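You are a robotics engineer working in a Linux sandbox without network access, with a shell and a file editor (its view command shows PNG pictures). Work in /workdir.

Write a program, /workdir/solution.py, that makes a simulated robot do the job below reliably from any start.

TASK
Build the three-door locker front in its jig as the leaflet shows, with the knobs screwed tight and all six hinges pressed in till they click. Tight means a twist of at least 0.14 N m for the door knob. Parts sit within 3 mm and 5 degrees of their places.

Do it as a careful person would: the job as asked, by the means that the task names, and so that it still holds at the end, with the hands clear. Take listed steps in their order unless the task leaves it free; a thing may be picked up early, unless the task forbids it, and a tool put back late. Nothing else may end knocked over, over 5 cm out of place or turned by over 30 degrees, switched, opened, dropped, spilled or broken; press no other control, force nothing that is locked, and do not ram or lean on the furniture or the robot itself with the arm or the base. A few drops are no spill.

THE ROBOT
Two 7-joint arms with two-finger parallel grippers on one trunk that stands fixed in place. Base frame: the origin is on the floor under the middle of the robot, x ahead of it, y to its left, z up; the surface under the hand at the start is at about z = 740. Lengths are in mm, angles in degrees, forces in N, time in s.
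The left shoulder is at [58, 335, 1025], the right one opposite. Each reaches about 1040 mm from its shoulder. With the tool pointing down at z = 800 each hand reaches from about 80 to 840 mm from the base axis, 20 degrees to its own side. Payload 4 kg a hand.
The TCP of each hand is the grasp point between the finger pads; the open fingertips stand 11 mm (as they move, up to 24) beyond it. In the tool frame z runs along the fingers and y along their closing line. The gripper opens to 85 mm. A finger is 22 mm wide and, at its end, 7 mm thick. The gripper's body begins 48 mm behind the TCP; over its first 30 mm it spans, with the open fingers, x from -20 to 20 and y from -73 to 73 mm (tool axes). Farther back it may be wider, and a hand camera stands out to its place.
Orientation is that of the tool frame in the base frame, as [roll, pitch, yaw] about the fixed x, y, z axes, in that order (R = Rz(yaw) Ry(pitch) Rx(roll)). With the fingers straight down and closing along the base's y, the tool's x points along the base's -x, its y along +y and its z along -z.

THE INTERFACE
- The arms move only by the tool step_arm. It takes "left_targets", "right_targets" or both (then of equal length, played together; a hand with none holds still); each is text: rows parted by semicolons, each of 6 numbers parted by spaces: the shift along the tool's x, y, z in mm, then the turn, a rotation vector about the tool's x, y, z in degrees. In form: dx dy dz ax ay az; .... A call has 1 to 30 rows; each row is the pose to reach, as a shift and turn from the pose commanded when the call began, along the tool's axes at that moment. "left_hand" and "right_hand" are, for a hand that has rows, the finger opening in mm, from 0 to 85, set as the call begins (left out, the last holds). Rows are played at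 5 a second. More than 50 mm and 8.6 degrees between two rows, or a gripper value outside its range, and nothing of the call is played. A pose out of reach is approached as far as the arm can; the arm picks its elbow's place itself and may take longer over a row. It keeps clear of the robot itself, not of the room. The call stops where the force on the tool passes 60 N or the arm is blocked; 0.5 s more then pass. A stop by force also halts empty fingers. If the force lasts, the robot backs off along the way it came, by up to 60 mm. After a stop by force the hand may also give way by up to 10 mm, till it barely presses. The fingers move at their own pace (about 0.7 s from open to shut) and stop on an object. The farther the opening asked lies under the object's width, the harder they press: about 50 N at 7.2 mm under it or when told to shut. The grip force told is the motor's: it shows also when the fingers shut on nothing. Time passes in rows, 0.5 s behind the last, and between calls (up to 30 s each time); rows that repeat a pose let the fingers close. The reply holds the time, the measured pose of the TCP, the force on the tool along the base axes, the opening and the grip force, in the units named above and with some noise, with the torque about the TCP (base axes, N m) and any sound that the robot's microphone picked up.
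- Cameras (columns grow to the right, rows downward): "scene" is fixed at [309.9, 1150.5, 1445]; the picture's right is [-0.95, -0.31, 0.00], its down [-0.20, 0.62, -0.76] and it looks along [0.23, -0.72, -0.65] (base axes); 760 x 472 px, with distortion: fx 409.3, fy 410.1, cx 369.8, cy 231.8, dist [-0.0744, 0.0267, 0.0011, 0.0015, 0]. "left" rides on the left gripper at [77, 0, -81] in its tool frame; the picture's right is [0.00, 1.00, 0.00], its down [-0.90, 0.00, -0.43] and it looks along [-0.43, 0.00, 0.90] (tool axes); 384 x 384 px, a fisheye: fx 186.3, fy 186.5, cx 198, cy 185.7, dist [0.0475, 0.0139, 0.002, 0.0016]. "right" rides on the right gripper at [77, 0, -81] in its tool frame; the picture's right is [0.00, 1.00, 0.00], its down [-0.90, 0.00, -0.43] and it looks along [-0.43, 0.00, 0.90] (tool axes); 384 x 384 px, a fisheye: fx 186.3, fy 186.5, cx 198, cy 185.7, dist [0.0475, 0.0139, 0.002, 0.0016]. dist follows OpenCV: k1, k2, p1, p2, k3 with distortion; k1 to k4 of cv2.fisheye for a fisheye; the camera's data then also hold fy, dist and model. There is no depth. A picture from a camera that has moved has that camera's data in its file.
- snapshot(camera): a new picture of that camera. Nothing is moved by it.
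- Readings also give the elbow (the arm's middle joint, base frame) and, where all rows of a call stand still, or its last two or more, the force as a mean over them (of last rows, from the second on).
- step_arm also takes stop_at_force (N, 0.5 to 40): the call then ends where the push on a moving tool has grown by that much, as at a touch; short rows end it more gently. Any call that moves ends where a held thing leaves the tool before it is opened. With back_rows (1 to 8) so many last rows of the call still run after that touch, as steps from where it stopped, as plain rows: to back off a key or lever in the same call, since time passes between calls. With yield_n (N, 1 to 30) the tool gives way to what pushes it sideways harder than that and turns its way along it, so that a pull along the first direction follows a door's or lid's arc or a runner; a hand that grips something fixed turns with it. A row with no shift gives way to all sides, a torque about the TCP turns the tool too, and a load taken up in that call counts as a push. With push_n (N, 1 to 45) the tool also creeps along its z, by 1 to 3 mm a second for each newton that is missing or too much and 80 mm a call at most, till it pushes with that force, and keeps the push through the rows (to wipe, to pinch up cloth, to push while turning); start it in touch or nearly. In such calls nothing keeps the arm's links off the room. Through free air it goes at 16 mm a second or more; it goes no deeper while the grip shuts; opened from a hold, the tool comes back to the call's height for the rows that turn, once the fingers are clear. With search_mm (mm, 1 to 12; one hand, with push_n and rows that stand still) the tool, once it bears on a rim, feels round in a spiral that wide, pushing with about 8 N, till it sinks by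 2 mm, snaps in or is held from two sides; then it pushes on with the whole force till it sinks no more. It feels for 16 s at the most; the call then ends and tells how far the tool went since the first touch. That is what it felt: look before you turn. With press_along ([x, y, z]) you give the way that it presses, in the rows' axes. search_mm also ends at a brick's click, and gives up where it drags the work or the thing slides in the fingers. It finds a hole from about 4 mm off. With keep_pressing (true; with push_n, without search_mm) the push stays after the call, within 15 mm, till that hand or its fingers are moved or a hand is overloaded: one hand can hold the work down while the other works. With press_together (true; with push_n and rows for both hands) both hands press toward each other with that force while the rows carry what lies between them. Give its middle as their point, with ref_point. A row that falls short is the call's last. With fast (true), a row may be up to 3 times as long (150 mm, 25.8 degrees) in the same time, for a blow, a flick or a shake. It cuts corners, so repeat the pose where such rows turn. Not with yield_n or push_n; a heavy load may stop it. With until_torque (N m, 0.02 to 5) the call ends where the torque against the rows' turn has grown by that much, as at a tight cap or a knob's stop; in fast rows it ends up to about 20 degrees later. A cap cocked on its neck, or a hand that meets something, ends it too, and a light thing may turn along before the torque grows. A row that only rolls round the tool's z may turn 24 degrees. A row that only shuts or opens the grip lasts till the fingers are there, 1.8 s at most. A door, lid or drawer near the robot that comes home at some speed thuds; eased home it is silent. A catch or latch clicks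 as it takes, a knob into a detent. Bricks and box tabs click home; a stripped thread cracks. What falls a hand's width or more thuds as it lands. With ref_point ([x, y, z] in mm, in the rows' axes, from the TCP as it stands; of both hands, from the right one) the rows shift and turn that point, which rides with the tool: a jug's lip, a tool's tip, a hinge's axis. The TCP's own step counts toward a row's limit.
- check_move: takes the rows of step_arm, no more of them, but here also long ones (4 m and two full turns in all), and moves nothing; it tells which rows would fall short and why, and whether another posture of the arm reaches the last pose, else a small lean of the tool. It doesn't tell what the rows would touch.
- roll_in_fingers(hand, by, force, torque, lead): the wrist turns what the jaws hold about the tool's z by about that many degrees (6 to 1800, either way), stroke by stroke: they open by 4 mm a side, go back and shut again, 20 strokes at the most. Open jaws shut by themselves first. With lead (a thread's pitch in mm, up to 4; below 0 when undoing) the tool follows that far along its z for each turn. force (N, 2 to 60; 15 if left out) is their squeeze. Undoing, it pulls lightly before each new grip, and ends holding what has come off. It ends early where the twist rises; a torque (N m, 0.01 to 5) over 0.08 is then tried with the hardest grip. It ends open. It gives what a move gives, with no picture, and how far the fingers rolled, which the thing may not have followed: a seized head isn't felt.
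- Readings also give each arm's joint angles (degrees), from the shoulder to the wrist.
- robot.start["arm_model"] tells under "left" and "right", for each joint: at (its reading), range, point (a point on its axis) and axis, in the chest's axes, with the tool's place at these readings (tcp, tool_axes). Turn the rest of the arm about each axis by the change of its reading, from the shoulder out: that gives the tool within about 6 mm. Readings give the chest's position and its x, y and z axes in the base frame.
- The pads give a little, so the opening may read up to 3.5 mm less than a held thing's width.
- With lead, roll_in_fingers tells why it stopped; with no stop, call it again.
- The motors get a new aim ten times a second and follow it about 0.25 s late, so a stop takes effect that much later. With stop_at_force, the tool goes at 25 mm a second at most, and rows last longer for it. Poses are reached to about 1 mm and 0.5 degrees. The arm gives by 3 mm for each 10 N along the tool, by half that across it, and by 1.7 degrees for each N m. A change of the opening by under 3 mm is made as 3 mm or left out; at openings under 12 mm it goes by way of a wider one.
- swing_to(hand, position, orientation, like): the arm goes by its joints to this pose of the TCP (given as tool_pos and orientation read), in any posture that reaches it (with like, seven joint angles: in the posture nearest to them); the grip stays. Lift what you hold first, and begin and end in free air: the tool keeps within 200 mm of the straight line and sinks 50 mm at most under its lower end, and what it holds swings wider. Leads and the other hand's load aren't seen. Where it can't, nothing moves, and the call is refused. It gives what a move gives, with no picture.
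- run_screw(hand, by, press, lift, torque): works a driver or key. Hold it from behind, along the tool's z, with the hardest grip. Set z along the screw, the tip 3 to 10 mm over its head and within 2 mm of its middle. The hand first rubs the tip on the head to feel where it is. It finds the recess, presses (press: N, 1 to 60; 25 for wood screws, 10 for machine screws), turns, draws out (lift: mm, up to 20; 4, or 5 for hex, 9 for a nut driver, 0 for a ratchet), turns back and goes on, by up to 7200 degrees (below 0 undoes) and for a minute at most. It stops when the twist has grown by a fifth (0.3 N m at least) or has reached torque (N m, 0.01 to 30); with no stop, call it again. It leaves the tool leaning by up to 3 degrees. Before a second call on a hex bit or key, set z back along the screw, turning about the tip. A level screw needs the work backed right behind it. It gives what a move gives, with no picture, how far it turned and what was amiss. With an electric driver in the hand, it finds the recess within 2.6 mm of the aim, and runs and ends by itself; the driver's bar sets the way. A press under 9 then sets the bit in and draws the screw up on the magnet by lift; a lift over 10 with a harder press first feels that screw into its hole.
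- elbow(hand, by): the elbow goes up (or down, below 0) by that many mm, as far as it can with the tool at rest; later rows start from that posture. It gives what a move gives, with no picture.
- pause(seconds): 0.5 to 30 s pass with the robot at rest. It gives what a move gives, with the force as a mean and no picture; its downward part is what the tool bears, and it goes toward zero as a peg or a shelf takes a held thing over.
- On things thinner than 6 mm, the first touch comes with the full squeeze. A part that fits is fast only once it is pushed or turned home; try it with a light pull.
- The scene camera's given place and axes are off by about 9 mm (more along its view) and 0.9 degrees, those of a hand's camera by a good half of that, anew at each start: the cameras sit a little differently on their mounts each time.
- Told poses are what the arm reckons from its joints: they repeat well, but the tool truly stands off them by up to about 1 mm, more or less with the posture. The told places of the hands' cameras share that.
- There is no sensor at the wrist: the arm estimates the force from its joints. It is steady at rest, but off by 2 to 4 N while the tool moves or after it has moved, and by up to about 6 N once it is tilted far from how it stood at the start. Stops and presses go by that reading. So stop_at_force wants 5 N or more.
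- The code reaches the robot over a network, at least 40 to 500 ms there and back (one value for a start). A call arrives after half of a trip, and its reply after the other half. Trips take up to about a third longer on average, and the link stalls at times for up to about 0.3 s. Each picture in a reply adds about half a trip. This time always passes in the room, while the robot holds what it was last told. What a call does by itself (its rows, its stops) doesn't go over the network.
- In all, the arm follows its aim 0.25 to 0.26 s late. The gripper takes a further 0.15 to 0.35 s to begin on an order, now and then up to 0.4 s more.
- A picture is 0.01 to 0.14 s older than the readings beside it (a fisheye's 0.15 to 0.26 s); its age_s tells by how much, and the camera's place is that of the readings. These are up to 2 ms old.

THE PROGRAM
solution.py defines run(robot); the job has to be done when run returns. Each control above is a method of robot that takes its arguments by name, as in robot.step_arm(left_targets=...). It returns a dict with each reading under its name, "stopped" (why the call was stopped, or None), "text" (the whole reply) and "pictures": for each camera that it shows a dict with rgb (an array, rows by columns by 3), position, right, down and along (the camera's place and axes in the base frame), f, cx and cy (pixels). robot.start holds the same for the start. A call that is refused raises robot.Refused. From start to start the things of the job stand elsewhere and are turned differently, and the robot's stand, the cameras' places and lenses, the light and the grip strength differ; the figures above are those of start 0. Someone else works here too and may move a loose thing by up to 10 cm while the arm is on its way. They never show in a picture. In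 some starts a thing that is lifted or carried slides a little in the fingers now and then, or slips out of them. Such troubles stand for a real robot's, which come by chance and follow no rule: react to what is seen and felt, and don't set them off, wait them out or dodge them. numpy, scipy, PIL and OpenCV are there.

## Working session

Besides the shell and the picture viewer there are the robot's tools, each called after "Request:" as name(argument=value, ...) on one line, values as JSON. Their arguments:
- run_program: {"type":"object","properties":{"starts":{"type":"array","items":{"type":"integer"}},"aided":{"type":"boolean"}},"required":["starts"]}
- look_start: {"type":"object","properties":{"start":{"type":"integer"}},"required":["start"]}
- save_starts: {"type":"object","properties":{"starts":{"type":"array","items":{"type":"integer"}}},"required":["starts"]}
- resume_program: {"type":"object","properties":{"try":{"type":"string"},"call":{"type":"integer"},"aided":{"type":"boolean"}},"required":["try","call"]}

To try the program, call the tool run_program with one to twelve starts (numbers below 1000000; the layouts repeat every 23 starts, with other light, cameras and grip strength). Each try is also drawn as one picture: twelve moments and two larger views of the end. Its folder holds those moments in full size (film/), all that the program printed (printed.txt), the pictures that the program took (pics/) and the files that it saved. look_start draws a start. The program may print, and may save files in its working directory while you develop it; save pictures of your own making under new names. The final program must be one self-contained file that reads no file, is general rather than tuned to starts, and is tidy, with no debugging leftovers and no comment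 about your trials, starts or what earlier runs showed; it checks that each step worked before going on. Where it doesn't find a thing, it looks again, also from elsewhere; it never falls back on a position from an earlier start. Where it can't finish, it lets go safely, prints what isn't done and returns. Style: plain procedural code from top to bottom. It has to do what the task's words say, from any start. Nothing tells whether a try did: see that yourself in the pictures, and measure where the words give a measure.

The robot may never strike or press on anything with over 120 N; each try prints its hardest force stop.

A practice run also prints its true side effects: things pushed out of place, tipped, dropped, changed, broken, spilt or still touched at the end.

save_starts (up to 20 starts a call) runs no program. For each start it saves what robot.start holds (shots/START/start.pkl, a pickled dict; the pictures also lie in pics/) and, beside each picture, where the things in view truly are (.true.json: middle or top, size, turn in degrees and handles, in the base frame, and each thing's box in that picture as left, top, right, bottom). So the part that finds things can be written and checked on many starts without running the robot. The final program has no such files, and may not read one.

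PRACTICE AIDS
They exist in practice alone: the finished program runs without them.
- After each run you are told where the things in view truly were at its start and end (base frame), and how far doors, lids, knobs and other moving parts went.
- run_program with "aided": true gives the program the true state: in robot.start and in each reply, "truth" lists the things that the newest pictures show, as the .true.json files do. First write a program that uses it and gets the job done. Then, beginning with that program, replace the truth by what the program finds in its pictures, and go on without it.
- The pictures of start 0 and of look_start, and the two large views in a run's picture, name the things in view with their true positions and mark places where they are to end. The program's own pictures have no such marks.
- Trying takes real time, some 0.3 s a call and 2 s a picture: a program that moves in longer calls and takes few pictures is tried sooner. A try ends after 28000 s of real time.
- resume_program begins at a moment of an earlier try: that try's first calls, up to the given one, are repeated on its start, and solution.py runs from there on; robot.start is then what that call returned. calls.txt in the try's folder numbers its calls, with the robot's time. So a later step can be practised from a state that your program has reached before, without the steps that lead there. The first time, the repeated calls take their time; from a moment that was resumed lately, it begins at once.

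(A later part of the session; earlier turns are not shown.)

```bash
cd /workdir; cat src/45_tumbled.py src/50_plan.py
```

```text
# --------------------------------------------------------------------- small parts in any pose

def body_of(kind):
    return np.vstack([points for points, _ in PIECES[kind]])


def lowest(kind, pose):
    return carried(pose, body_of(kind))[:, 2].min()


def set_on(kind, pose, floor):
    return shifted(pose, dz=floor - lowest(kind, pose))


def likeness(views, kind, pose):
    """How well a small part at this pose matches the black in the views, from 0 to 1."""
    common, total = 0.0, 1.0
    for view in views:
        camera = camera_of(view)
        centre = pixels(view, pose[:3, 3], camera).round()
        drawn = np.zeros((303, 303), np.uint8)
        for points, black in PIECES[kind][::1 if carried(inv(pose), camera[:3, 3])[2] > 0 else -1]:
            outline = cv2.convexHull(((pixels(view, carried(pose, points), camera) - centre) * 3 + 151.5).astype(np.int32))
            cv2.fillConvexPoly(drawn, outline, 255 * black)
        drawn = cv2.resize(drawn, (101, 101), interpolation=cv2.INTER_AREA)
        seen, clear = (cv2.getRectSubPix(image, drawn.shape, centre) for image in (colour_maps(view)["black"], clear_pixels(view)))
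        near = (cv2.dilate(drawn, np.ones((11, 11))) > 0) & (clear > 0)
        drawn, seen = cv2.GaussianBlur(drawn, (0, 0), 0.7)[near] / 255, seen[near]
        common, total = common + np.minimum(drawn, seen).sum(), total + np.maximum(drawn, seen).sum()
    return common / total


def match(views, kind, pose, sizes, axes=range(6)):
    """Shifts and turns a small part along the base's axes, in ever smaller steps, to fit the views."""
    best = likeness(views, kind, pose)
    for size in sizes:
        before = -1
        while best > before + 0.002:
            before = best
            for axis, sign in product(axes, (1, -1)):
                step = np.eye(6)[axis] * sign * size
                trial = frame(pose[:3, 3] + step[:3], turn(4 * step[3:]) @ pose[:3, :3])
                trial[2, 3] += max(TABLE - lowest(kind, trial), 0)
                pose, best = best_of([(pose, best), (trial, likeness(views, kind, trial))])
    return pose, best


def match_any_rest(views, kind, rough):
    """Fits a small part to views of several sides: at rest on a level face in any way, or else leaning."""
    place = match(views, kind, rough, (8, 4, 2), (0, 1, 2))[0]
    floor, results = floor_under(place), []
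    for rest in RESTS[kind]:
        yaws = (0,) if kind == "knob" and rest[1] % 180 == 0 else range(0, 360, 30)
        poses = [set_on(kind, frame(place[:3, 3], turn((0, 0, yaw)) @ turn(rest)), floor) for yaw in yaws]
        if kind == "hinge" and not any(rest):
            poses = [shifted(pose, dz=-9) for pose in poses if floor > TABLE]
        tried = sorted((match(views, kind, pose, (4,), (0, 1)) for pose in poses), key=lambda result: -result[1])
        results += [match(views, kind, pose, (2, 1, 0.5), (0, 1, 5)) for pose, _ in tried[:3]]
    results.sort(key=lambda result: -result[1])
    leaning, share = best_of(match(views, kind, pose, (2, 1, 0.5)) for pose, _ in results[:4])
    return best_of([results[0], (leaning, share - 0.06)])


# ------------------------------------------------------------------------------------ planning

BY_HEAD, BY_KNUCKLE, BY_LEAVES = (46, 30, 23), (46, 32, 24), (55, 42, 34)


def hand_points(opening):
    """Points all over the gripper, its camera and the wrist, in the tool frame."""
    boxes = gripper_boxes(opening) + [((38, 98), (-24, 24), (-125, -66)), ((-45, 45), (-45, 45), (-300, -140))]
    return np.vstack([box_points(*box, 12 if box[2][1] > 0 else 40) for box in boxes])


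def part_points(kind, margin=0):
    """Points on the part's foot, in its own frame."""
    x, y = np.array(SHAPES[kind]["size"]) / 2 + margin
    return box_points((-x, x), (-y, y), [-SHAPES[kind]["depth"]] * 2, 20)


def grip_at(pose, fingers, cost, firm):
    """fingers holds the opening on the way in, the width that is held and the opening that squeezes.

    The pose is the tool's in the part's frame. Only a firm grip will do for fitting the part.
    """
    return dict(zip(("opening", "width", "squeeze"), fingers), pose=pose, cost=cost, firm=firm, give=3,
                wrist=carried(pose, (0, 0, -WRIST_TO_TCP)))


def make_grip(at, depth, angles, fingers, cost, firm=True):
    """The fingertips straddle the place at and go down to the depth, both in the part's frame."""
    pose = tool_pose((0, 0, 0), *angles)
    tips = carried(pose, [(x, side * (fingers[0] / 2 + 7), tip_length(fingers[1])) for x in (-11, 11) for side in (-1, 1)])
    pose[:3, 3] = np.r_[at - tips[:, :2].mean(0), depth - tips[:, 2].min()]
    return grip_at(pose, fingers, cost, firm)


def grips_of(kind):
    if kind == "door":
        return [make_grip((STUD_X, 0), 1, (yaw, pitch), (24, 4.5, 0), abs(pitch))
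                for yaw in (90, 270) for pitch in (0, 8, -8, 16, 24)]
    if kind == "hinge":
        return ([make_grip((0, 0), -0.7, (yaw, pitch), BY_KNUCKLE, abs(pitch), pitch < 20)
                 for yaw in (0, 180) for pitch in (0, 6, -8, 12, 18, 30)]
                + [make_grip((0, y), -3.5, (yaw, pitch), BY_LEAVES, 4 + abs(pitch))
                   for yaw in (90, 270) for y in (-3, 3) for pitch in (0, 8, -8, 15, -15)])
    if kind == "knob":
        return [make_grip((0, 0), -10.5 - pitch / 7, (yaw, pitch), BY_HEAD, pitch, pitch == 0)
                for yaw in range(0, 360, 30) for pitch in (0, 15, 30, 42)]
    grips = []
    for yaw, pitch in product((90, 270), (0, 8, -10, 16, 24, 32, 40)):
        for y in (0, -30, 30, -60, 60) if kind == "stile" else (0, -25, 25):
            cost = abs(pitch) / 2 + abs(y) / 4
            grips.append(make_grip((0, y), -14, (yaw, pitch), (47, 36, 0), cost))
            grips.append(make_grip((0, y), -7.3, (yaw, pitch), (47, 36, 0), cost + 20, abs(pitch) < 12))
            for depth, roll in ((-16.5, 4), (-16.5, 8), (-7.5, 3), (-7.5, 6)) if kind == "stile" else ():
                grips += [make_grip((0, y), depth, (yaw, pitch, side * roll), (44, 36, 0), cost + 50 + 2 * depth + 5 * roll,
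                                    False) for side in (-1, 1)]
    return grips


def presses_of(kind):
    """Ways to set the shut fingertips on top of a part."""
    return [make_grip((0, 0), SHAPES[kind]["rise"], (yaw, pitch), (0, 0, 0), pitch + abs(wrap(yaw, 180)) / 30)
            for yaw in range(0, 360, 30) for pitch in (0, 5, 10, 18, 26, 34, 42, 48)]


def turning_grips_of(kind):
    """Grips on a small part from all around, with its middle in the pads' ends or corners."""
    lines = [(yaw, BY_HEAD) for yaw in range(0, 360, 30)]
    if kind == "hinge":
        lines = [(0, BY_KNUCKLE), (180, BY_KNUCKLE), (90, BY_LEAVES), (270, BY_LEAVES)]
    return [grip_at(tool_pose((0, 0, -1 if fingers == BY_LEAVES else 1.5), yaw, pitch)
                    @ level(aside, 0, deep - tip_length(fingers[1])), (fingers[1] + wider, *fingers[1:]),
                    60 + 2 * abs(aside) - 3 * deep - wider, False)
            for (yaw, fingers), pitch in product(lines, range(-180, 180, 10))
            for aside, deep, wider in ((0, 8, 14), (0, 3.5, 14), (0, 3.5, 7), (5, 5, 14), (-5, 5, 14), (8.5, 2.5, 14), (-8.5, 2.5, 14))]


def pinches_of(part):
    """Grips from straight above across a small part as it lies; it may shift as the fingers close."""
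    pose, grips = part["pose"], []
    body = carried(pose, body_of(part["kind"]))
    for yaw, x, depth, wider in product(range(0, 360, 15), (0, -5, 5), (1.5, 4), (12, 6)):
        base = level(*pose[:2, 3], body[:, 2].min(), yaw)
        across = carried(inv(base), body)[:, 1]
        fingers = (int(np.ptp(across) + wider), np.ptp(across), 0)
        pinch = make_grip((x, across.min() + fingers[1] / 2), depth, (0,), fingers, 0)["pose"]
        grips.append(dict(grip_at(inv(pose) @ base @ pinch, fingers, fingers[1] + abs(x) + depth - wider, False), give=22))
    return grips


def by_cost(grips):
    return [(hand, grip) for grip in sorted(grips, key=lambda grip: grip["cost"]) for hand in HANDS]


GRIPS = {kind: by_cost(grips_of(kind)) for kind in SHAPES}
PRESSES = {kind: by_cost(presses_of(kind)) for kind in SHAPES}
TURNING_GRIPS = {kind: by_cost(turning_grips_of(kind)) for kind in PIECES}
BODY = [hand_points(opening) for opening in range(86)]


def workable(part, pose, choices, spare=2):
    """Yields those choices of hand and grip that reach the part at this pose and have room there."""
    obstacles = solids(without=part)
    wrists = carried(pose, np.reshape([grip["wrist"] for _, grip in choices], (-1, 3)))
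    for (hand, grip), wrist in zip(choices, wrists):
        if wrist[2] > TABLE + 150 and ((wrist - SHOULDER[hand]) ** 2).sum() < REACH[1] ** 2:
            at = pose @ grip["pose"]
            if (reaches(hand, at, spare) and reaches(hand, shifted(at, dz=25), spare)
                    and clearance(carried(at, BODY[grip["opening"]]), obstacles) > (0.6 if spare else -0.4)):
                yield hand, grip


def alike(kind, pose):
    return [pose @ level(0, 0, 0, yaw) for yaw in SHAPES[kind]["turns"]]


def cheapest_move(how, part, choices, targets, spare=2):
    """Of choices that work where the part lies, the best for one of the targets; None if none works."""
    moves = []
    for target in targets:
        for hand, grip in islice(workable(part, target, choices, spare), 6):
            ends = [pose @ grip["pose"] for pose in (part["pose"], target)]
            twists, yaws = zip(*(wrist_twist(hand, end) for end in ends))
            stretch = max(np.linalg.norm(wrist_from_shoulder(hand, end)) for end in ends)
            cost = grip["cost"] + abs(yaws[1] - yaws[0]) / 25 + stretch / 100 + max(abs(t - 180) for t in twists) / 60
            moves.append(dict(how=how, part=part, hand=hand, grip=grip, target=target, cost=cost + gap(*ends) / 100))
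    return min(moves, key=lambda found: found["cost"], default=None)


def lies_free(kind, pose, margin, obstacles):
    """Whether a part at this pose lies on the bench, or wholly on the board, with this margin around it."""
    x, y = (carried(pose, part_points(kind, margin) * 0.6) - state["jig"][:3, 3]).T[:2]
    area = carried(pose, part_points(kind, margin) + 4 * UP)
    return (BENCH[0] + 12 < x.min() and x.max() < BENCH[1] and BENCH[2] + 30 < y.min() and y.max() < BENCH[3] - 30
            and (area[0, 2] < BOARD or outside(area, state["jig"], JIG["size"]).max() < 0) and clearance(area, obstacles) > 0)


def free_spots(part, margin=28):
    """Yields poses in which the part would lie flat and free, the nearest first."""
    kind, obstacles = part["kind"], solids(without=part)
    places = bench_grid(TABLE)[::10, ::13].reshape(-1, 3)
    yaws = (0,) if kind == "knob" else range(0, 360, 30 if kind in ("stile", "hinge") else 90)
    for place in sorted(places, key=lambda place: np.linalg.norm(place - part["pose"][:3, 3])):
        floor = BOARD if outside(place, state["jig"], JIG["size"]) < 0 else TABLE
        for yaw in sorted(yaws, key=lambda yaw: abs(wrap(yaw - yaw_of(part["pose"])))):
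            spot = level(*place[:2], floor + SHAPES[kind]["depth"], yaw)
            if lies_free(kind, spot, 12 if kind == "door" else margin, obstacles):
                yield spot


def landings(kind, spot):
    """The poses in which a part may come to rest when it is let go upright; a hinge tips off its pegs."""
    return [nudged(spot, (0, 0, 0, side * 33, 0, 0)) for side in (-1, 1)] if kind == "hinge" else [spot]


def relay_move(part, home=None):
    """A move to a free spot from which a firm grip takes the part home; None if there is none."""
    kind = part["kind"]
    choices = list(islice(workable(part, part["pose"], GRIPS[kind]), 30))
    if tumbled(part):
        steep = [(hand, grip) for hand, grip in TURNING_GRIPS[kind] if grip["pose"][2, 2] < -0.49]
        choices += workable(part, part["pose"], steep)
    firm = [(hand, grip) for hand, grip in GRIPS[kind] if grip["firm"] and grip["cost"] < 13]
    if home is not None:
        firm = [choice for pose in alike(kind, home) for choice in islice(workable(part, pose, firm), 24)]
    spots = (spot for spot in free_spots(part) if all(any(workable(part, pose, firm, 20)) for pose in landings(kind, spot)))
    for spot in islice(spots, 300) if choices and firm else ():
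        found = cheapest_move("relay", part, choices, alike(kind, spot) if kind == "knob" else [spot], 6)
        if found:
            return found
    return None


def turnings(part, pose, spare=2):
    """Ways to turn a tumbled part at this pose toward upright: hand, grip and the pitch to set it down with."""
    ways, enough = [], 82 if tilt_of(pose) > 100 else 5
    for hand, grip in workable(part, pose, TURNING_GRIPS[part["kind"]], spare):
        slant = 180 - tilt_of(pose @ grip["pose"])
        for pitch in range(-40, 61, 10):
            tilt = tilt_of(tool_pose((0, 0, 0), 0, pitch) @ inv(grip["pose"]))
            if tilt < enough:
                ways.append((max(tilt, 65) + (slant + abs(pitch) + grip["cost"]) / 4, hand, grip, pitch))
    return [way[1:] for way in sorted(ways, key=lambda way: way[0])]


def turn_move(part):
    """A move that turns a tumbled part, or brings it to where there is room for that; None if there is none."""
    if not tumbled(part):
        return None
    kind, pose = part["kind"], part["pose"]
    spots = (spot for spot in free_spots(part, 50) if yaw_of(spot) == 0 and any(workable(part, spot, GRIPS[kind][:2], 30)))
    spots = list(islice(spots, 0, 24, 3))

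    def set_down(spot, axes):
        return [set_on(kind, frame(spot[:3, 3], turn((0, 0, yaw)) @ axes[:3, :3]), floor_under(spot, part))
                for yaw in range(0, 360, 30)]

    for (hand, grip, pitch), spot in product(turnings(part, pose)[:30], spots):
        targets = set_down(spot, tool_pose((0, 0, 0), 0, pitch) @ inv(grip["pose"]))
        found = cheapest_move("relay", part, [(hand, grip)], targets, 25)
        if found:
            return found
    choices = list(islice(workable(part, pose, by_cost(pinches_of(part))), 40))
    for target in [target for spot in spots for target in set_down(spot, pose)] if choices else ():
        found = cheapest_move("relay", part, choices, [target], 10)
        if found and len(turnings(part, target, 25)) > 1:
            return found
    return None


def drag_move(part):
    """A slide over the bench that brings a part within reach of a grip; None if there is none."""
    kind, obstacles, moves = part["kind"], solids(without=part), []
    presses = list(workable(part, part["pose"], PRESSES[kind]))
    for angle in range(90, 271, 15) if presses else ():
        for length in range(8, 200, 8):
            target = shifted(part["pose"], *heading(angle) * length)
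            if not lies_free(kind, target, 4, obstacles):
                break
            choice = next(workable(part, target, GRIPS[kind], 5), None)
            found = choice and cheapest_move("drag", part, presses, [target])
            if found:
                moves.append(dict(found, cost=choice[1]["cost"] + length / 4))
    return min(moves, key=lambda found: found["cost"], default=None)


def lying_on(part):
    """A loose part that lies over this one, or None."""
    foot = carried(part["pose"], part_points(part["kind"]))
    for other in state["parts"]:
        higher = other["pose"][2, 3] > part["pose"][2, 3] + 5
        if higher and not other["placed"] and outside(foot, other["pose"], SHAPES[other["kind"]]["size"]).min() < 2:
            return other
    return None


def next_move(kind, homes):
    """The next move toward filling the homes with the loose parts of this kind."""
    parts = loose(kind)
    firm = [(hand, grip) for hand, grip in GRIPS[kind] if grip["firm"]]
    choices = [list(workable(part, part["pose"], firm)) for part in parts]
    moves = [[cheapest_move("fit", part, own, alike(kind, home)) for home in homes] for part, own in zip(parts, choices)]
    costs = np.reshape([[(found["cost"] if found else 60 + gap(part["pose"], home) / 100) + 100 * bool(lying_on(part))
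                         - 200 * (gap(part["pose"], home) < 5) for found, home in zip(row, homes)] for row, part in zip(moves, parts)], (-1, len(homes)))
    for p, h in sorted(zip(*linear_sum_assignment(costs)), key=lambda pair: costs[pair]):
        cover = lying_on(parts[p])
        if cover:
            found = relay_move(cover)
        else:
            found = moves[p][h] or relay_move(parts[p], homes[h]) or turn_move(parts[p]) or drag_move(parts[p])
        if found:
            return dict(found, home=homes[h])
    raise Trouble(f"no {kind} is within reach of a grip")


def route(hand, goal, points, obstacles):
    """Goals for a way to the goal that keeps the points, which ride on the tool, clear of things."""
    start = tool(hand)
    first, last = tool_angles(hand, start), tool_angles(hand, goal)
    hub = (490, np.clip((start[1, 3] + goal[1, 3]) / 2, *sorted(SIDE[hand] * np.array((-50, 600)))))
    detours = ([], [(start[:2, 3], first[:1]), (goal[:2, 3], last[:1])], [(hub, first), (hub, last)])
    best, best_room = None, -np.inf
    wanted = min(16, *(clearance(carried(end, points), obstacles) - 2 for end in (start, goal)))
    for rise, detour in sorted(product((0, 15, 30, 50, 80, 120, 170, 230), range(3)), key=lambda way: way[0] + 35 * way[1]):
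        z = max(start[2, 3], goal[2, 3]) + rise
        goals = [tool_pose((*place, z), *angles) for place, angles in detours[detour]]
        goals = [frame((*start[:2, 3], z), start[:3, :3]), *goals, frame((*goal[:2, 3], z), goal[:3, :3])]
        goals = [within_reach(hand, pose) for pose in goals] + [goal]
        goals = [pose for pose, before in zip(goals, [start] + goals) if abs(between(before, pose)).max() > 0.5] or [goal]
        poses = path(hand, goals, 25)
        room = min(clearance(carried(pose, points), obstacles) for pose in poses)
        if min(wrist_bend(hand, pose) for pose in poses) < min(3, wrist_bend(hand, start) - 1):
            room = min(room, wanted - 0.5, 3)
        if room > best_room:
            best, best_room = goals, room
        if room >= wanted:
            break
    if best_room < min(wanted, 3) - 3:
        raise Trouble(f"the {hand} hand has no clear way")
    return best
```

```bash
cd /workdir; cat src/60_handle.py src/70_survey.py
```

```text
# ------------------------------------------------------------------------------------ handling

PARKING = {"left": tool_pose((380, 730, 1020), 180), "right": tool_pose((350, -540, 1020), 180)}

# How far a held part may be off along and about the tool's axes.
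SLACK = {"door": (4, 0.5, 2, 3, 3, 6), "hinge": (4, 0.5, 1.5, 1, 6, 1)}
BAR_SLACK = (6, 0.5, 2, 1.5, 3, 0.5)


def travel(hand, goal, opening=None, hold=0):
    """Brings the hand and its load to the goal, after the other hand has made room."""
    other = HANDS[hand == "left"]
    if goal is not PARKING[hand] and gap(tool(other), PARKING[other]) > 10:
        travel(other, PARKING[other])
    load = state["load"] if state["load"] and state["load"]["hand"] == hand else None
    points = BODY[int(np.clip(max(read(hand, "width"), opening or 0), 0, 85))]
    if load:
        kind = load["part"]["kind"]
        points = np.vstack([points, carried(load["in_hand"], body_of(kind) if kind in PIECES else part_points(kind))])
    goals = route(hand, within_reach(hand, goal), points, solids(without=load and load["part"]))
    move(hand, *goals, opening=opening, pace=25 if load else 40, hold=hold)


def rise(hand, by=35):
    move(hand, within_reach(hand, shifted(tool(hand), dz=by)), pace=15)


def look(hand, point, height, yaw):
    """A picture from this height over the point, or from as near to there as the hand gets."""
    poses = []
    for pitch in (0, 8, -12, 16, 24, -24):
        pose = tool_pose((0, 0, 0), yaw, pitch)
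        pose[:3, 3] = point + height * UP - carried(pose, CAMERA_MOUNT[:3, 3]) - np.r_[heading(yaw) * height / 8, 0]
        reached = within_reach(hand, pose)
        poses.append((reached, 1000 * reaches(hand, reached) - round(gap(pose, reached))))
    pose = best_of(poses)[0]
    while pose[2, 3] < 1060 and clearance(carried(pose, BODY[85]), solids()) < 8:
        pose = within_reach(hand, shifted(pose, dz=15))
    travel(hand, pose, 70, hold=2)
    return picture(hand)


def inspect(hand, part, grip):
    """Measures the part and its neighbours from above. Returns whether the grip still fits."""
    kind, before = part["kind"], part["pose"]
    travel(hand, nudged(before @ grip["pose"], (0, 0, -70, 0, 0, 0)), 60, hold=2)
    view = picture(hand)
    if tumbled(part):
        pose, share = match(without_small_parts([view], but=part), kind, before, (4, 2, 1, 0.5), (0, 1, 5))
    else:
        pose, share = measure([view], kind, before, resting_heights(kind, before, part))
    note("inspect", kind, between(before, pose), share)
    view["dbg"] = (kind, pose)
    if share < 0.55:
        raise Trouble(f"a {kind} is not where it was")
    part["pose"] = pose
    for other in state["parts"]:
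        beside = outside(pose[:3, 3], other["pose"], SHAPES[other["kind"]]["size"]) < 70
        if beside and other is not part and not other["placed"] and not tumbled(other):
            near, share = fit([view], SHAPES[other["kind"]], other["pose"], (3, 3, 0, 0, 0, 1))
            other["pose"] = near if share > 0.8 else other["pose"]
    return gap(before, pose) < 10 and any(workable(part, pose, [(hand, grip)], 0))


def squared(kind, in_hand, grip):
    """The part's pose in the tool frame once the pads have centred it and turned it square to them."""
    if kind not in ("door", "knob"):
        across = in_hand[:3, np.argmax(abs(in_hand[1, :2]))]
        square = Rotation.align_vectors([(0, np.sign(across[1]), 0)], [across])[0].as_matrix()
        pivot = frame((0, 0, tip_length(grip["width"]) - 6))
        in_hand = pivot @ frame(axes=square) @ inv(pivot) @ in_hand
    return shifted(in_hand, dy=-carried(in_hand, (STUD_X * (kind == "door"), 0, 0 if kind in PIECES else -3))[1])


def grasp(hand, part, grip):
    """Closes the fingers on the part."""
    kind, at = part["kind"], part["pose"] @ grip["pose"]
    move(hand, within_reach(hand, at @ level(0, 0, -26)), opening=grip["opening"], pace=15, hold=1)
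    if feel(hand, at) and np.linalg.norm(between(tool(hand), at)[:3]) > 2:
        raise Trouble(f"the fingers met something at a {kind}")
    set_fingers(hand, grip["squeeze"])
    note("take", kind, between(at, tool(hand)), read(hand, "width"))
    state["load"] = dict(hand=hand, part=part, grip=grip, in_hand=squared(kind, inv(tool(hand)) @ part["pose"], grip))
    if not still_held():
        raise Trouble(f"the fingers missed a {kind}")


def lift():
    """Lifts the load a little and sees how a large one sits in the fingers."""
    hand, part = state["load"]["hand"], state["load"]["part"]
    kind = part["kind"]
    if feel(hand, within_reach(hand, shifted(tool(hand), dz=30)), 14, 6) or not still_held():
        raise Trouble(f"a {kind} did not come up with the fingers")
    if kind == "door" and part["pose"][2, 3] > BLOCK_TOP + 14 and outside(part["pose"][:3, 3], state["jig"], JIG["size"]) > 0:
        state["fixtures"].append((part["pose"] @ level(0, 0, -18), (100, 100)))
    if kind not in PIECES:
        check_load()


def held_pose():
    return tool(state["load"]["hand"]) @ state["load"]["in_hand"]


def tool_for(pose, above=0.0):
    """Where the tool must be for its load to be this far above the pose."""
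    return shifted(pose, dz=above) @ inv(state["load"]["in_hand"])


def still_held():
    load = state["load"]
    return load and -load["grip"]["give"] < read(load["hand"], "width") - load["grip"]["width"] < 3


def check_load():
    """Measures anew how the load sits in the fingers, which hide a knob too much for that."""
    load = state["load"]
    hand, kind = load["hand"], load["part"]["kind"]
    play(hand, [tool(hand)] * 2)
    if not still_held():
        raise Trouble(f"a {kind} slipped out of the fingers")
    if kind != "knob":
        views, pivot = [picture(hand)], inv(load["in_hand"]) @ level(0, 0, 18)
        slack = np.array(SLACK.get(kind, BAR_SLACK))
        fits = [fit(views, SHAPES[kind], held_pose(), slack, (4, 2, 1.5), pivot)]
        if fits[0][1] < 0.75:
            fits += [fit(views, SHAPES[kind], held_pose(), 2 * slack, (span, 6, 4, 2, 1.5), pivot) for span in (8, 16)]
        pose, share = max(fits, key=lambda result: result[1])
        note("load", kind, between(held_pose(), pose), share)
        views[0]["dbg"] = (kind, pose)
        if share < 0.45:
            raise Trouble(f"a {kind} does not sit in the fingers as it should")
        load["in_hand"] = inv(tool(hand)) @ pose


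def release():
    """Opens the fingers and draws the hand back."""
    load = state["load"]
    load["part"]["pose"] = held_pose()
    set_fingers(load["hand"], load["grip"]["opening"])
    state["load"] = None
    rise(load["hand"])


def lay_down(target):
    """Sets the load down where it can lie free."""
    hand, part = state["load"]["hand"], state["load"]["part"]
    unsteady = part["kind"] == "hinge" or tumbled(part)
    travel(hand, tool_for(target, 25))
    feel(hand, tool_for(target, -6), 5, 2)
    note("laid", between(target, held_pose()))
    release()
    part.update(pose=flattened(part["pose"], target[2, 3]), lost=unsteady)


def touch_top(hand, part, press):
    """Sets the shut fingertips on top of the part."""
    at = part["pose"] @ press["pose"]
    travel(hand, shifted(at, dz=15), 0, hold=3)
    feel(hand, shifted(at, dz=-8), 6, 2)
    return tool(hand)[2, 3] - at[2, 3]


def drag(hand, part, press, target):
    """Slides a part that lies too far off for a grip nearer, under the fingertips."""
    if abs(touch_top(hand, part, press)) > 5:
        raise Trouble(f"the fingertips missed a {part['kind']}")
    way = target[:2, 3] - part["pose"][:2, 3]
    count = int(min(np.linalg.norm(way) / 5 + 1, 26))
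    start = tool(hand)
    push(hand, 8, [start] * 3 + [shifted(start, *way * k / count) for k in range(1, count + 1)])
    note("dragged", way, tool(hand)[:3, 3] - start[:3, 3], read(hand, "wrist_force"))
    part.update(pose=shifted(part["pose"], *(tool(hand) - start)[:2, 3]), lost=True)
    rise(hand)


def let_go():
    """After a setback: sets a load down safely, and gets the hands off whatever they touch."""
    load = state["load"]
    if still_held() and gap(held_pose(), load["part"]["pose"]) + abs(held_pose() - load["part"]["pose"])[2, 3] > 6:
        part, choice = load["part"], [(load["hand"], load["grip"])]
        spots = (spot for spot in free_spots(part) if any(workable(part, spot, choice)))
        try:
            lay_down(part["pose"] if gap(held_pose(), part["pose"]) < 25 else next(spots, part["pose"]))
        except Trouble:
            if still_held():
                feel(load["hand"], shifted(tool(load["hand"]), dz=TABLE - held_pose()[2, 3]), 6, 4)
    if state["load"]:
        load["part"]["pose"], state["load"] = held_pose(), None
    for hand in HANDS:
        if tool(hand)[2, 3] < 850:
            set_fingers(hand, max(read(hand, "width") + 10, 24))
            rise(hand, 50)
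        unwind(hand)


def unwind(hand):
    """Brings an arm whose wrist or elbow has flipped over back into its usual posture."""
    joints = read(hand, "joint angles")
    if joints[5] < 0 or max(abs(joints[[2, 4]])) > 95:
        play(hand, [shifted(tool(hand), dz=max(1030 - tool(hand)[2, 3], 0) * k / 8) for k in range(1, 9)])
        order("swing_to", hand=hand, position=[450, SIDE[hand] * 335, 1080], orientation=[180, 0, 0], like=[0, 20, 0, 85, 0, 75, 0])


# ------------------------------------------------------------------------------ looking around

SURVEY = {"right": ((445, -230, 0), (700, -200, 15)),
          "left": ((445, 230, 0), (700, 250, 15), (640, 640, 15), (445, 680, 0))}

# The camera's place over a door, and the tool's yaw, pitch and roll.
CALIBRATION = (((-35, 35, 125), (90, 0, 0)), ((35, -35, 200), (90, 12, 0)), ((0, 0, 110), (135, -22, 0)),
               ((30, -40, 115), (180, 0, 0)), ((-30, 0, 150), (180, -12, 20)), ((-35, -30, 120), (270, 0, 0)),
               ((20, 35, 170), (270, -15, -12)))


def survey(hand):
    views = []
    for x, y, pitch in SURVEY[hand]:
        travel(hand, tool_pose((x, y, 1040), 180, pitch), 85, hold=2)
        views.append(picture(hand))
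    return views


def calibrate(hand, overview):
    """Finds how the camera sits on the hand, from pictures of a door. Returns those pictures."""
    points = grid_points((200, 900, -600, 1000), BLOCK_TOP + 18, 3)
    doors = find_rectangles(top_view(overview, ["orange"], points), points, (147, 157), range(-45, 45, 3), 3, 0.6)
    if not doors:
        raise Trouble("no door is to be seen")
    door = min((pose for pose, _ in doors), key=lambda pose: np.linalg.norm(pose[:3, 3] - SHOULDER[hand]))
    views = []
    for (x, y, z), (yaw, pitch, roll) in CALIBRATION:
        pose = tool_pose((0, 0, 0), SIDE[hand] * yaw, pitch, roll)
        pose[:3, 3] = door[:3, 3] + (x, SIDE[hand] * y, z) - carried(pose, CAMERA_MOUNT[:3, 3])
        if reaches(hand, pose):
            move(hand, pose, hold=2)
            views.append(picture(hand))
    rise(hand, 100)
    for yaw in (0, 90) if len(views) > 3 else ():
        share = fit(views, BARE_DOOR, door @ level(0, 0, 0, yaw), (20, 20, 6, 3, 3, 5), (16, 8, 3, 1.5), mount=True)[1]
        note("calibrate", hand, share, state["mount"][hand])
        if share > 0.85:
            return views
        state["mount"][hand] = np.zeros(6)
    raise Trouble(f"the {hand} camera could not be calibrated")


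def find_jig(views):
    points = grid_points((250, 950, -350, 870), BOARD, 3)
    found = find_rectangles(top_view(views, ["brown"], points), points, JIG["size"], np.arange(-6, 6.1, 0.5), 1, 0.3)
    if not found:
        raise Trouble("the jig is not to be seen")
    state["jig"] = found[0][0]


def get_to_know_the_bench():
    state.update(parts=[], fixtures=[], mount={hand: np.zeros(6) for hand in HANDS},
                 cast={hand: np.zeros(2) for hand in HANDS})
    views = []
    for hand in ("right", "left"):
        overview = survey(hand)
        balance_white(overview[:2])
        views += overview + calibrate(hand, overview)
    find_jig(views)
    take_stock(views)


def look_down_on(point, height, asides=((0, 0),)):
    """Pictures of this place by the hand that is nearer to it, from over it or from aside."""
    hand = min(HANDS, key=lambda name: np.linalg.norm(point - SHOULDER[name]))
    x, y, _ = point - SHOULDER[hand]
    yaw = 180 + np.degrees(np.arctan2(y, x))
    return [look(hand, point + turn((0, 0, yaw)) @ (*aside, 0) * height, height, yaw) for aside in asides]


def examine(kind, rough):
    """The pose of a part and how well it fits, from close pictures of three sides."""
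    views = look_down_on(rough[:3, 3], 135 if kind in PIECES else 200, ((-0.25, 0.7), (0.15, 0), (-0.25, -0.7)))
    if kind in PIECES:
        pose, share = match_any_rest(without_small_parts(views), kind, rough)
        if kind == "hinge" and share > 0.7 and 8 < tilt_of(pose) < 50:
            edged, agreement = fit(views, SHAPES[kind], pose, (2, 2, 2, 4, 4, 4), (3, 2, 1.5))
            note("edged", between(pose, edged), agreement)
            pose = edged if agreement > 0.8 else pose
    else:
        near = [pose for pose, _ in candidates(views, kind) if gap(pose, rough) < 60]
        pose, share = best_of(recognise(views, kind, guess) for guess in near[:1] + [rough])
    views[1]["dbg"] = (kind, pose)
    note("examined", kind, rough[:2, 3], pose[:3, 3], tilt_of(pose), share)
    return pose, share


def find_among(views, kind):
    """Examines what may be a missing part in the views. Returns whether one was found."""
    before = missing(kind)
    for rough, _ in candidates(views, kind):
        if missing(kind) == before:
            pose, share = examine(kind, rough)
            if share > 0.7:
                add_part(kind, pose)
    return missing(kind) < before


def search_for(kind, last_seen=None):
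    """Looks for a missing part: where it was last, from high up, and then closely all over the bench."""
    if last_seen is not None and find_among(look_down_on(np.r_[last_seen[:2, 3], TABLE], 270), kind):
        return
    if not find_among(survey("right") + survey("left"), kind):
        places = [(x, y * np.sign(x), 0) for x in (-170, 20, 200) for y in (-520, -260, 0, 260, 520)]
        find_among([view for place in carried(state["jig"], places) for view in look_down_on(place, 250)], kind)


def find_lost_parts():
    for lost in [part for part in state["parts"] if part["lost"]]:
        state["parts"] = [part for part in state["parts"] if part is not lost]
        search_for(lost["kind"], lost["pose"])
```

```bash
cd /workdir; cat src/80_build.py; cat dev/mk.py dev/devtail.py dev/full.py dev/e9.py dev/ed.py dev/chkplan.py
```

```text
# ------------------------------------------------------------------------------------- the job

# In the leaflet's order: the homes on the jig, and the height over them at which a part enters.
HOMES = {
    "plain rail": ([(-RAIL_X, 0, 18)], 11),
    "drilled rail": ([(RAIL_X, 0, 18)], 11),
    "stile": ([(0, y, 18, 90) for y in NOTCHES], 18),
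    "door": ([(0, y, 18) for y in BAYS], 18),
    "knob": ([(STUD_X, y, 38) for y in BAYS], 11),
    "hinge": ([(74.5, bay + y, 22.5) for bay in BAYS for y in HINGE_Y], 7.5),
}
KNOB_TORQUE = 0.28
PATIENCE = 14                           # moves and setbacks that one part may take


def homes_of(kind):
    return [state["jig"] @ level(*place) for place in HOMES[kind][0]]


def landmarks(view, shape, home, places):
    """Where the marks that should lie at these places around a home truly are."""
    found = []
    for place in places:
        mark = level(*(home[:2, 3] + state["jig"][:2, :2] @ place), FRAME_TOP, yaw_of(state["jig"]))
        mark, share = fit([view], shape, mark, (3, 3, 0, 0, 0, 0), (4, 2.5, 1.5, 1.5))
        note("mark", mark[:2, 3] - home[:2, 3], share)
        if share < 0.45:
            raise Trouble("the place for a part is not to be seen")
        found.append(mark[:2, 3])
    return np.array(found)


def true_seat(kind, hand, grip, target):
    """The target, corrected by a close look at what the part has to fit into."""
    yaw, centre, jig = tool_angles(hand, target @ grip["pose"])[0], target[:3, 3], state["jig"]
    if kind == "stile":
        near, far = landmarks(look(hand, centre, 170, yaw), NOTCH, target, ((-RAIL_X, 0), (RAIL_X, 0)))
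    elif kind == "hinge":
        near, far = landmarks(look(hand, centre, 125, yaw), HOLE, target, ((-11.5, 0), (11.5, 0)))
    elif kind == "door":
        holes = [(RAIL_X + RAIL_HOLE_X, y) for y in HINGE_Y]
        far = landmarks(look(hand, centre + 60 * jig[:3, 0], 140, yaw), HOLE, target, holes).mean(0)
        near = far - 2 * holes[0][0] * jig[:2, 0]
    elif kind == "knob":
        door = level(*centre, yaw_of(jig)) @ level(-STUD_X, 0, -20)
        door, share = fit([look(hand, centre, 140, yaw)], SHAPES["door"], door, (3, 3, 0, 0, 0, 1))
        note("stud", carried(door, (STUD_X, 0, 20)) - centre, share)
        if share < 0.45:
            raise Trouble("the door for a knob is not to be seen")
        return frame(carried(door, (STUD_X, 0, 20)), target[:3, :3])
    else:
        views = [look(hand, carried(jig, (0, y, 0)), 175, yaw) for y in (290, -290)]
        seen, share = fit(views, JIG, jig, (4, 4, 0, 0, 0, 0.5), (8, 4, 2, 1.5))
        note("jig", seen[:3, 3], yaw_of(seen), between(jig, seen), share)
        if share < 0.35:
            raise Trouble("the jig's edges are not to be seen")
        state["jig"] = seen
        return seen @ inv(jig) @ target
    askew = np.degrees(np.arctan2(*(far - near)[::-1])) - yaw_of(jig)
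    return level(*(near + far) / 2, centre[2], yaw_of(target) + askew)


def lower_into(target):
    """Lowers the load into its seat, and feels around for the seat if it bears on a rim."""
    hand, kind = state["load"]["hand"], state["load"]["part"]["kind"]
    rim, enough = HOMES[kind][1], 7.5 if kind == "knob" else 2.2
    for twist in (0, 0.5, -0.5):
        travel(hand, tool_for(target, rim + 16))
        check_load()
        aim = target @ level(0, 0, 0, twist)
        move(hand, tool_for(aim, rim + 4), pace=15, hold=1, within=1)
        feel(hand, tool_for(aim, -2), 6, 2)
        note("down", between(target, held_pose()))
        if still_held() and held_pose()[2, 3] - target[2, 3] > enough:
            push(hand, 14, [tool(hand)] * 3, search_mm=5 if kind == "knob" else 3)
            note("search", between(target, held_pose()))
        if not still_held():
            raise Trouble(f"a {kind} slipped out of the fingers")
        if held_pose()[2, 3] - target[2, 3] < enough:
            return
        rise(hand, 15)
    raise Trouble(f"a {kind} does not go into its place")


def square_up(target):
    """Turns a hinge that is in its holes about the peg in the rail, which draws the door into line."""
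    hand, now = state["load"]["hand"], held_pose()
    peg = frame(now[:3, 3] + 11.5 * state["jig"][:3, 0])
    askew = wrap(yaw_of(target) - yaw_of(state["jig"]), 180)
    note("askew", askew, wrap(yaw_of(now) - yaw_of(state["jig"]), 180))
    if abs(askew) > 1.2:
        move(hand, peg @ level(0, 0, 0, -1.2 * askew) @ inv(peg) @ tool(hand), pace=5, hold=1)


def screw_tight(hand):
    """Turns the knob in the fingers until the twist has risen to the torque."""
    for _ in range(6):
        reply = order("roll_in_fingers", hand=hand, by=1800, torque=KNOB_TORQUE, lead=1)
        rep(hand, "roll")
        if "rose to the torque" in reply["text"]:
            return
    raise Trouble("a knob does not get tight")


def press_home(hand, part):
    """Presses on a hinge's knuckle until it clicks."""
    presses = workable(part, part["pose"], PRESSES["hinge"])
    hand, press = min(islice(presses, 12), key=lambda choice: choice[1]["cost"] + 4 * (choice[0] != hand), default=(hand, None))
    if press is None:
        raise Trouble("a hinge is out of reach")
    for more in (0, 3, 3):
        height = touch_top(hand, part, press)
        push(hand, 45, [tool(hand)] * 10)
        if "snap" not in state["heard"] and more:
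            play(hand, [shifted(tool(hand), dz=-more)] * 3)
        note("pressed", height, tool(hand)[2, 3] - (part["pose"] @ press["pose"])[2, 3], read(hand, "wrist_force"), state["heard"])
        rise(hand, 40)
        if "snap" in state["heard"]:
            return
    raise Trouble("a hinge does not click")


def check_seat(hand, part, target):
    """Looks whether the part lies flush in its place."""
    kind = part["kind"]
    view = look(hand, target[:3, 3], 125 if kind in PIECES else 170, tool_angles(hand, tool(hand))[0])
    pose, share = fit([view], SHAPES[kind], target, (3, 3, 5, 0, 0, 0) if kind == "knob" else (3, 3, 5, 3, 3, 1))
    note("verify", kind, between(target, pose), share)
    view["dbg"] = (kind, pose)
    if share < 0.45 or gap(pose, target) > 4.5 or pose[2, 3] - target[2, 3] > (4 if kind in PIECES else 2.6):
        raise Trouble(f"a {kind} does not lie flush in its place")


def carry_out(how, part, hand, grip, target, **_):
    """Makes one planned move, unless a close look calls for a new plan."""
    kind = part["kind"]
    on_stud = kind == "knob" and how == "fit" and gap(part["pose"], target) < 5
    if how == "fit" and not on_stud:
        target = true_seat(kind, hand, grip, target)
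    if not inspect(hand, part, grip):
        return
    if how == "drag":
        return drag(hand, part, grip, target)
    grasp(hand, part, grip)
    if how == "relay":
        lift()
        return lay_down(target)
    state["heard"] = ""
    if not on_stud:
        lift()
        lower_into(target)
    if kind == "knob":
        part["pose"] = held_pose()
        screw_tight(hand)
    if kind == "hinge":
        square_up(target)
    release()
    part["pose"] = target
    if kind == "hinge":
        press_home(hand, part)
        part["pose"] = shifted(target, dz=-2.5)
        check_seat(hand, part, part["pose"])
    else:
        check_seat(hand, part, target)
    part["placed"] = True


def install(kind):
    """Fits all parts of one kind. After a setback it lets go, finds the part anew and goes on."""
    homes, patience, upset = homes_of(kind), PATIENCE, False
    while homes:
        step, patience = None, patience - 1
        if patience < 0:
            raise Trouble(f"{len(homes)} of the {SHAPES[kind]['count']} {kind}s could not be fitted")
        try:
            if upset:
                let_go()
                upset = False
            find_lost_parts()
            if not loose(kind):
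                search_for(kind)
            if not loose(kind):
                patience -= 4
                raise Trouble(f"no loose {kind} is to be seen")
            step = next_move(kind, homes)
            note("step", kind, step["how"], step["hand"], step["grip"]["cost"], step["part"]["pose"][:2, 3], step["target"][:2, 3], tilt_of(step["target"]))
            carry_out(**step)
            if step["part"]["placed"]:
                homes, patience = [home for home in homes if home is not step["home"]], PATIENCE
            mark(f"{kind}{len(homes)}")
        except Trouble as trouble:
            print(f"Setback: {trouble}.")
            note("SETBACK", trouble)
            for part in [step["part"]] if step else [] if upset else loose(kind):
                part["lost"] = True
            upset = True


def run(robot):
    state.update(robot=robot, reading=robot.start, load=None, heard="")
    to_do = list(HOMES)
    try:
        for last_chance in (False, False, True):
            try:
                get_to_know_the_bench()
                break
            except Trouble:
                if last_chance:
                    raise
        mark("known")
        while to_do:
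            install(to_do[0])
            to_do.pop(0)
        print("The locker front is built.")
    except Trouble as trouble:
        print(f"Stopped: {trouble}. Not done: {', '.join(kind + 's' for kind in to_do)}.")
    try:
        let_go()
        for hand in HANDS:
            travel(hand, PARKING[hand])
    except Trouble as trouble:
        print(f"The hands are not parked: {trouble}.")
"mk.py experiment [run mark] -> solution.py"
import sys,glob,pickle,zlib,base64
s=''.join(open(f).read() for f in sorted(glob.glob('/workdir/src/[0-9]*.py')))+open('/workdir/dev/devtail.py').read()
if len(sys.argv)>2:
    b=pickle.load(open(f'/workdir/runs/{sys.argv[2]}/log.pkl','rb'))['marks'][sys.argv[3]]
    s+=f'SAVED="{base64.b64encode(zlib.compress(b)).decode()}"\n'; print('resume at call',pickle.loads(b)['calls'])
s+=open(sys.argv[1]).read()
compile(s,'s','exec'); open('/workdir/solution.py','w').write(s)


import pickle, time, traceback, base64, zlib
np.set_printoptions(suppress=True, precision=2, linewidth=200)
LOG = {'views': [], 'marks': {}, 'notes': []}
_picture = picture
def picture(hand):
    view = _picture(hand); LOG['views'].append(view); view['n'] = len(LOG['views']) - 1
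    view['stack'] = [f.name for f in traceback.extract_stack()[-4:-1]]; view['t'] = state['reading']['t']
    return view
_order = order
def order(control, **arguments):
    if control != 'check_move': state['calls'] = state.get('calls', 0) + 1
    reply = _order(control, **arguments)
    if 'left_tool_pos' in reply:
        h = arguments.get('hand') or ('left' if 'left_targets' in arguments else 'right')
        extra = [l[:200] for l in reply['text'].split('\n') if not l.startswith(('left_', 'right_', 'chest', 't:', 'left joints', 'right joints'))]
        LOG.setdefault('calls', []).append(f"{state['calls']} t{reply['t']:.0f} {traceback.extract_stack()[-5].name}/{traceback.extract_stack()[-4].name} {control[:4]} {h[0]} {read(h,'tool_pos')} {tool_angles(h,tool(h)).round()} r{np.linalg.norm(wrist_from_shoulder(h,tool(h))):.0f} J{read(h,'joint angles').round()} E{read(h,'elbow').round()} F{read(h,'wrist_force')} w{read(h,'width')} {extra or ''}")
    return reply
def plain_state():
    return {k: ({a: b for a, b in v.items() if a not in ('pictures', 'truth')} if k == 'reading' else v) for k, v in state.items() if k != 'robot'}
def mark(name):
    LOG['marks'][name] = pickle.dumps(plain_state())
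QUIET = False
def note(*items):
    line = f"[{state.get('calls',0)} t{state['reading']['t']:.0f} v{len(LOG['views'])-1}] " + ' '.join(f'{v:.2f}' if isinstance(v, float) else str(v) for v in items)
    LOG['notes'].append(line)
    if not QUIET: print(line)
def dump():
    keep = lambda w: {k: v for k, v in w.items() if isinstance(k, str) and k not in ('maps', 'mask', 'masked')}
    pickle.dump({'views': [keep(w) for w in LOG['views']], 'marks': LOG['marks'], 'state': plain_state()}, open('log.pkl', 'wb'))
    open('moves.txt', 'w').write('\n'.join(LOG.get('calls', [])) + '\n')
    open('notes.txt', 'w').write('\n'.join(LOG['notes']) + '\n')
def rep(h, tag=''):
    r = state['reading']; note(tag, r[h+'_tool_pos'], r[h+'_orientation'], 'F', r[h+'_wrist_force'], 'M', r[h+'_moment'], 'w', r[h+'_width'], [l[:400] for l in r['text'].split('\n') if not l.startswith(('left_', 'right_', 'chest', 't:', 'left joints', 'right joints'))])
def restore(robot):
    state.update(pickle.loads(zlib.decompress(base64.b64decode(SAVED)))); state.update(robot=robot)
    if 'left_tool_pos' in robot.start: state['reading'] = robot.start
_move = move
def move(hand, *goals, **k):
    try: _move(hand, *goals, **k)
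    except Trouble:
        rep(hand, 'FAILED MOVE'); note(read(hand, 'joint angles'), 'goal', goals[-1][:3, 3], tool_angles(hand, goals[-1]), len(goals)); raise
QUIET = True
_run = run
def run(robot):
    try: _run(robot)
    finally: dump()
QUIET=True
def run(robot):
    restore(robot)
    for p in state['parts']: p['lost']=not p['placed'] and not (p['kind']=='hinge' and p['pose'][1,3]>-170)
    try:
        let_go()
        rep('right','unwound'); note(read('right','joint angles'))

        state['parts'].sort(key=lambda p:p['kind']!='hinge'); find_lost_parts(); mark('found'); install('knob'); install('hinge')
        let_go()
        for hand in HANDS: travel(hand, PARKING[hand])
    except Trouble as t: print('STOP',t)
    finally: dump()
def edit(f, *pairs):
    s=open(f).read()
    for a,b in pairs:
        assert s.count(a)==1,(f,a,s.count(a))
        s=s.replace(a,b)
    open(f,'w').write(s)
def cut(f,a,b,new):
    s=open(f).read(); i=s.index(a); j=s.index(b,i) if b else len(s); open(f,'w').write(s[:i]+new+s[j:])
exec(open('/workdir/dev/L.py').read())
import time,os
note=lambda *a:None
for run in sys.argv[1:]:
    s=int(run.split('start')[1]); f=f'/workdir/dev/stock{s}.pkl'
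    if not os.path.exists(f):
        V=load(run); sv=V[:20]; state.update(jig=jig_of(s),parts=[],fixtures=[]); state['cast']={h:np.zeros(2) for h in HANDS}
        for h in HANDS: balance_white([v for v in sv if v['hand']==h][:2])
        take_stock(sv); pickle.dump({k:state[k] for k in ('jig','parts','fixtures','leaflet')},open(f,'wb'))
    state.clear(); state.update(pickle.load(open(f,'rb'))); t0=time.time(); out=[]
    for kind in ("plain rail","drilled rail","stile","door","knob","hinge"):
        homes=homes_of(kind); o=kind[:5]+':'
        while homes:
            try: m=next_move(kind,homes)
            except Trouble: o+=f' FAIL{len(homes)}'; break
            o+=f" {m['hand'][0].upper()}{m['grip']['cost']:.0f}"+({'relay':'>'+m['part']['kind'][0],'drag':f"~{gap(m['part']['pose'],m['target']):.0f}",'fit':''}[m['how']])
            m['part']['pose']=m['target']
            if m['how']=='fit': m['part']['placed']=True; homes=[h for h in homes if h is not m['home']]
        out.append(o)
    print(s,' | '.join(out),round(time.time()-t0))
```

```bash
cd /workdir; ls runs | tail -12; grep -h "load hinge" runs/017_start*/notes.txt runs/019_start0/notes.txt | awk '{print $NF}' | sort | tr '\n' ' '; echo; grep -h "verify" runs/017_start*/notes.txt runs/019_start0/notes.txt | awk '{print $5, $NF}' | sort | awk '{a[$1]=a[$1]" "$2} END{for(k in a) print k, a[k]}'; grep -h "verify hinge\|pressed" runs/019_start0/notes.txt; cat dev/L.py
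```

```text
014_start9
015_start0
015_start9
016_start0
017_start0
017_start11
017_start2
017_start3
017_start6
017_start9
018_start0
019_start0
0.34 0.34 0.34 0.34 0.34 0.34 0.41 0.45 0.49 0.65 0.65 0.71 0.72 0.76 0.84 0.84 0.84 0.84 0.86 0.86 0.86 0.86 0.86 0.86 0.86 0.86 0.86 0.86 0.86 0.86 0.87 0.87 0.88 0.88 0.88 0.88 0.88 0.88 0.88 0.88 0.88 0.88 0.88 0.88 0.88 0.88 0.88 0.88 0.88 0.88 0.88 0.88 0.88 0.88 0.88 0.88 0.88 0.88 0.88 
stile  0.84 0.87 0.88 0.88 0.88 0.88 0.88 0.89 0.89 0.89 0.89 0.90 0.91 0.93 0.93 0.94 0.94 0.95 0.96 0.96 0.96 0.96 0.97
plain  0.98 0.98 0.98 0.98 0.98 0.98
hinge  0.75 0.76 0.76 0.81 0.81 0.81 0.81 0.81 0.81 0.81 0.84 0.86 0.86 0.86 0.86 0.86 0.86 0.86 0.86 0.86 0.86 0.86 0.86 0.91 0.91 0.91
drilled  0.93 0.96 0.98 0.98 0.98 0.98
knob  0.99 0.99 0.99 0.99 0.99 0.99 0.99 0.99 0.99 0.99 0.99 0.99 0.99 0.99 0.99 0.99 0.99
door  0.63 0.82 0.86 0.93 0.96 0.98 0.98 0.99 0.99 0.99 0.99 0.99 0.99 0.99 0.99
[562 t1807 v110] pressed -1.80 -3.10 [-18.1   8.9  45.3] heard: snap
[566 t1811 v111] verify hinge [ 0.68 -0.48  0.09  0.6   0.62  3.77] 0.86
[585 t1844 v114] pressed -1.60 -3.20 [-17.1   4.9  46. ] heard: snap
[589 t1848 v115] verify hinge [ 0.34 -0.21 -0.01  0.33  0.57  2.06] 0.86
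[610 t1903 v118] pressed -1.80 -3.00 [-17.3   0.4  44.6] heard: snap
[614 t1907 v119] verify hinge [ 0.29 -0.17 -0.51  0.79  1.17  0.41] 0.91
[669 t2029 v132] pressed 6.40 5.20 [-11.1   3.8  45.2] 
[675 t2040 v132] pressed 6.70 5.70 [-8.7  4.7 43.1] 
[681 t2050 v132] pressed 6.60 6.00 [-13.4  -9.7  49.2] 
import sys,pickle,json,glob,numpy as np,cv2
sys.path.insert(0,'/workdir/dev')
from geo import mont
src=''.join(open(f).read() for f in sorted(glob.glob('/workdir/src/[0-9]*.py')))
exec(compile(src,'all.py','exec'))
np.set_printoptions(suppress=True,precision=2,linewidth=200)
def load(run):
    d=pickle.load(open(f'/workdir/runs/{run}/log.pkl','rb')); state.clear(); state.update(d['state']); return d['views']
def topim(view,x,y,z,w,h,res):
    "up=+x right=-y"
    u,v=np.meshgrid(np.arange(int(w/res))*res,np.arange(int(h/res))*res)
    P=np.stack([x+h/2-v,y+w/2-u,0*u+z],-1); m=pixels(view,P).astype(np.float32)
    return cv2.remap(view['rgb'],m[...,0],m[...,1],cv2.INTER_CUBIC)[:,:,::-1].copy()
def mosaic(views,area,z,cell):
    pts=grid_points(area,z,cell); tot=0;W=1e-12
    for view in views:
        where=pixels(view,pts); ray=camera_of(view)[:3,3]-pts
        w=((sample(clear_pixels(view),where)>0.99)*(ray[...,2]/np.linalg.norm(ray,axis=-1))**16)[...,None]
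        tot=tot+w*sample(view['rgb'],where);W=W+w
    return np.clip(tot/W,0,255).astype(np.uint8)[::-1,::-1,::-1].copy()
def load(run):
    d=pickle.load(open(f'/workdir/runs/{run}/log.pkl','rb')); state.clear(); state.update(d['state'])
    for v in d['views']:
        if 'hidden' not in v: v['hidden']=[carried(v['tool'], box_points(*box, 12)) for box in gripper_boxes(v['opening'])]
    return d['views']
def truth(s):
    seen={}
    for n in range(s%23,130,23):
        for f in glob.glob(f'/workdir/shots/{n}/pics/*.true.json'):
            for t in json.load(open(f))['things']:
                if not any(k[0]==t['name'] and np.hypot(k[1][0]-t['centre'][0],k[1][1]-t['centre'][1])<5 for k in seen): seen[(t['name'],tuple(t['centre']))]=t
    return list(seen.values())
def jig_of(s):
    d=min([t['centre'] for t in truth(s) if t['name']=='locker door'],key=lambda c:c[1]); return level(round(d[0]+10,-1),round(d[1]+478,-1),BOARD)
def draw(view,shape,pose,scale=3,im=None,col=(0,255,255)):
    if im is None:
        im=cv2.resize(view['rgb'][:,:,::-1],None,fx=scale,fy=scale,interpolation=cv2.INTER_CUBIC)
        m=cv2.resize(clear_pixels(view),None,fx=scale,fy=scale,interpolation=cv2.INTER_NEAREST); cv2.drawContours(im,cv2.findContours(m,cv2.RETR_LIST,cv2.CHAIN_APPROX_NONE)[0],-1,(255,0,0),1)
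    if shape is not None:
        for p in pixels(view,carried(pose,shape['outline'][:,:3])): cv2.circle(im,tuple(int(round(v)) for v in (p+0.5)*scale-0.5),1,col,-1)
    return im
def note(*a): print(*a)
```

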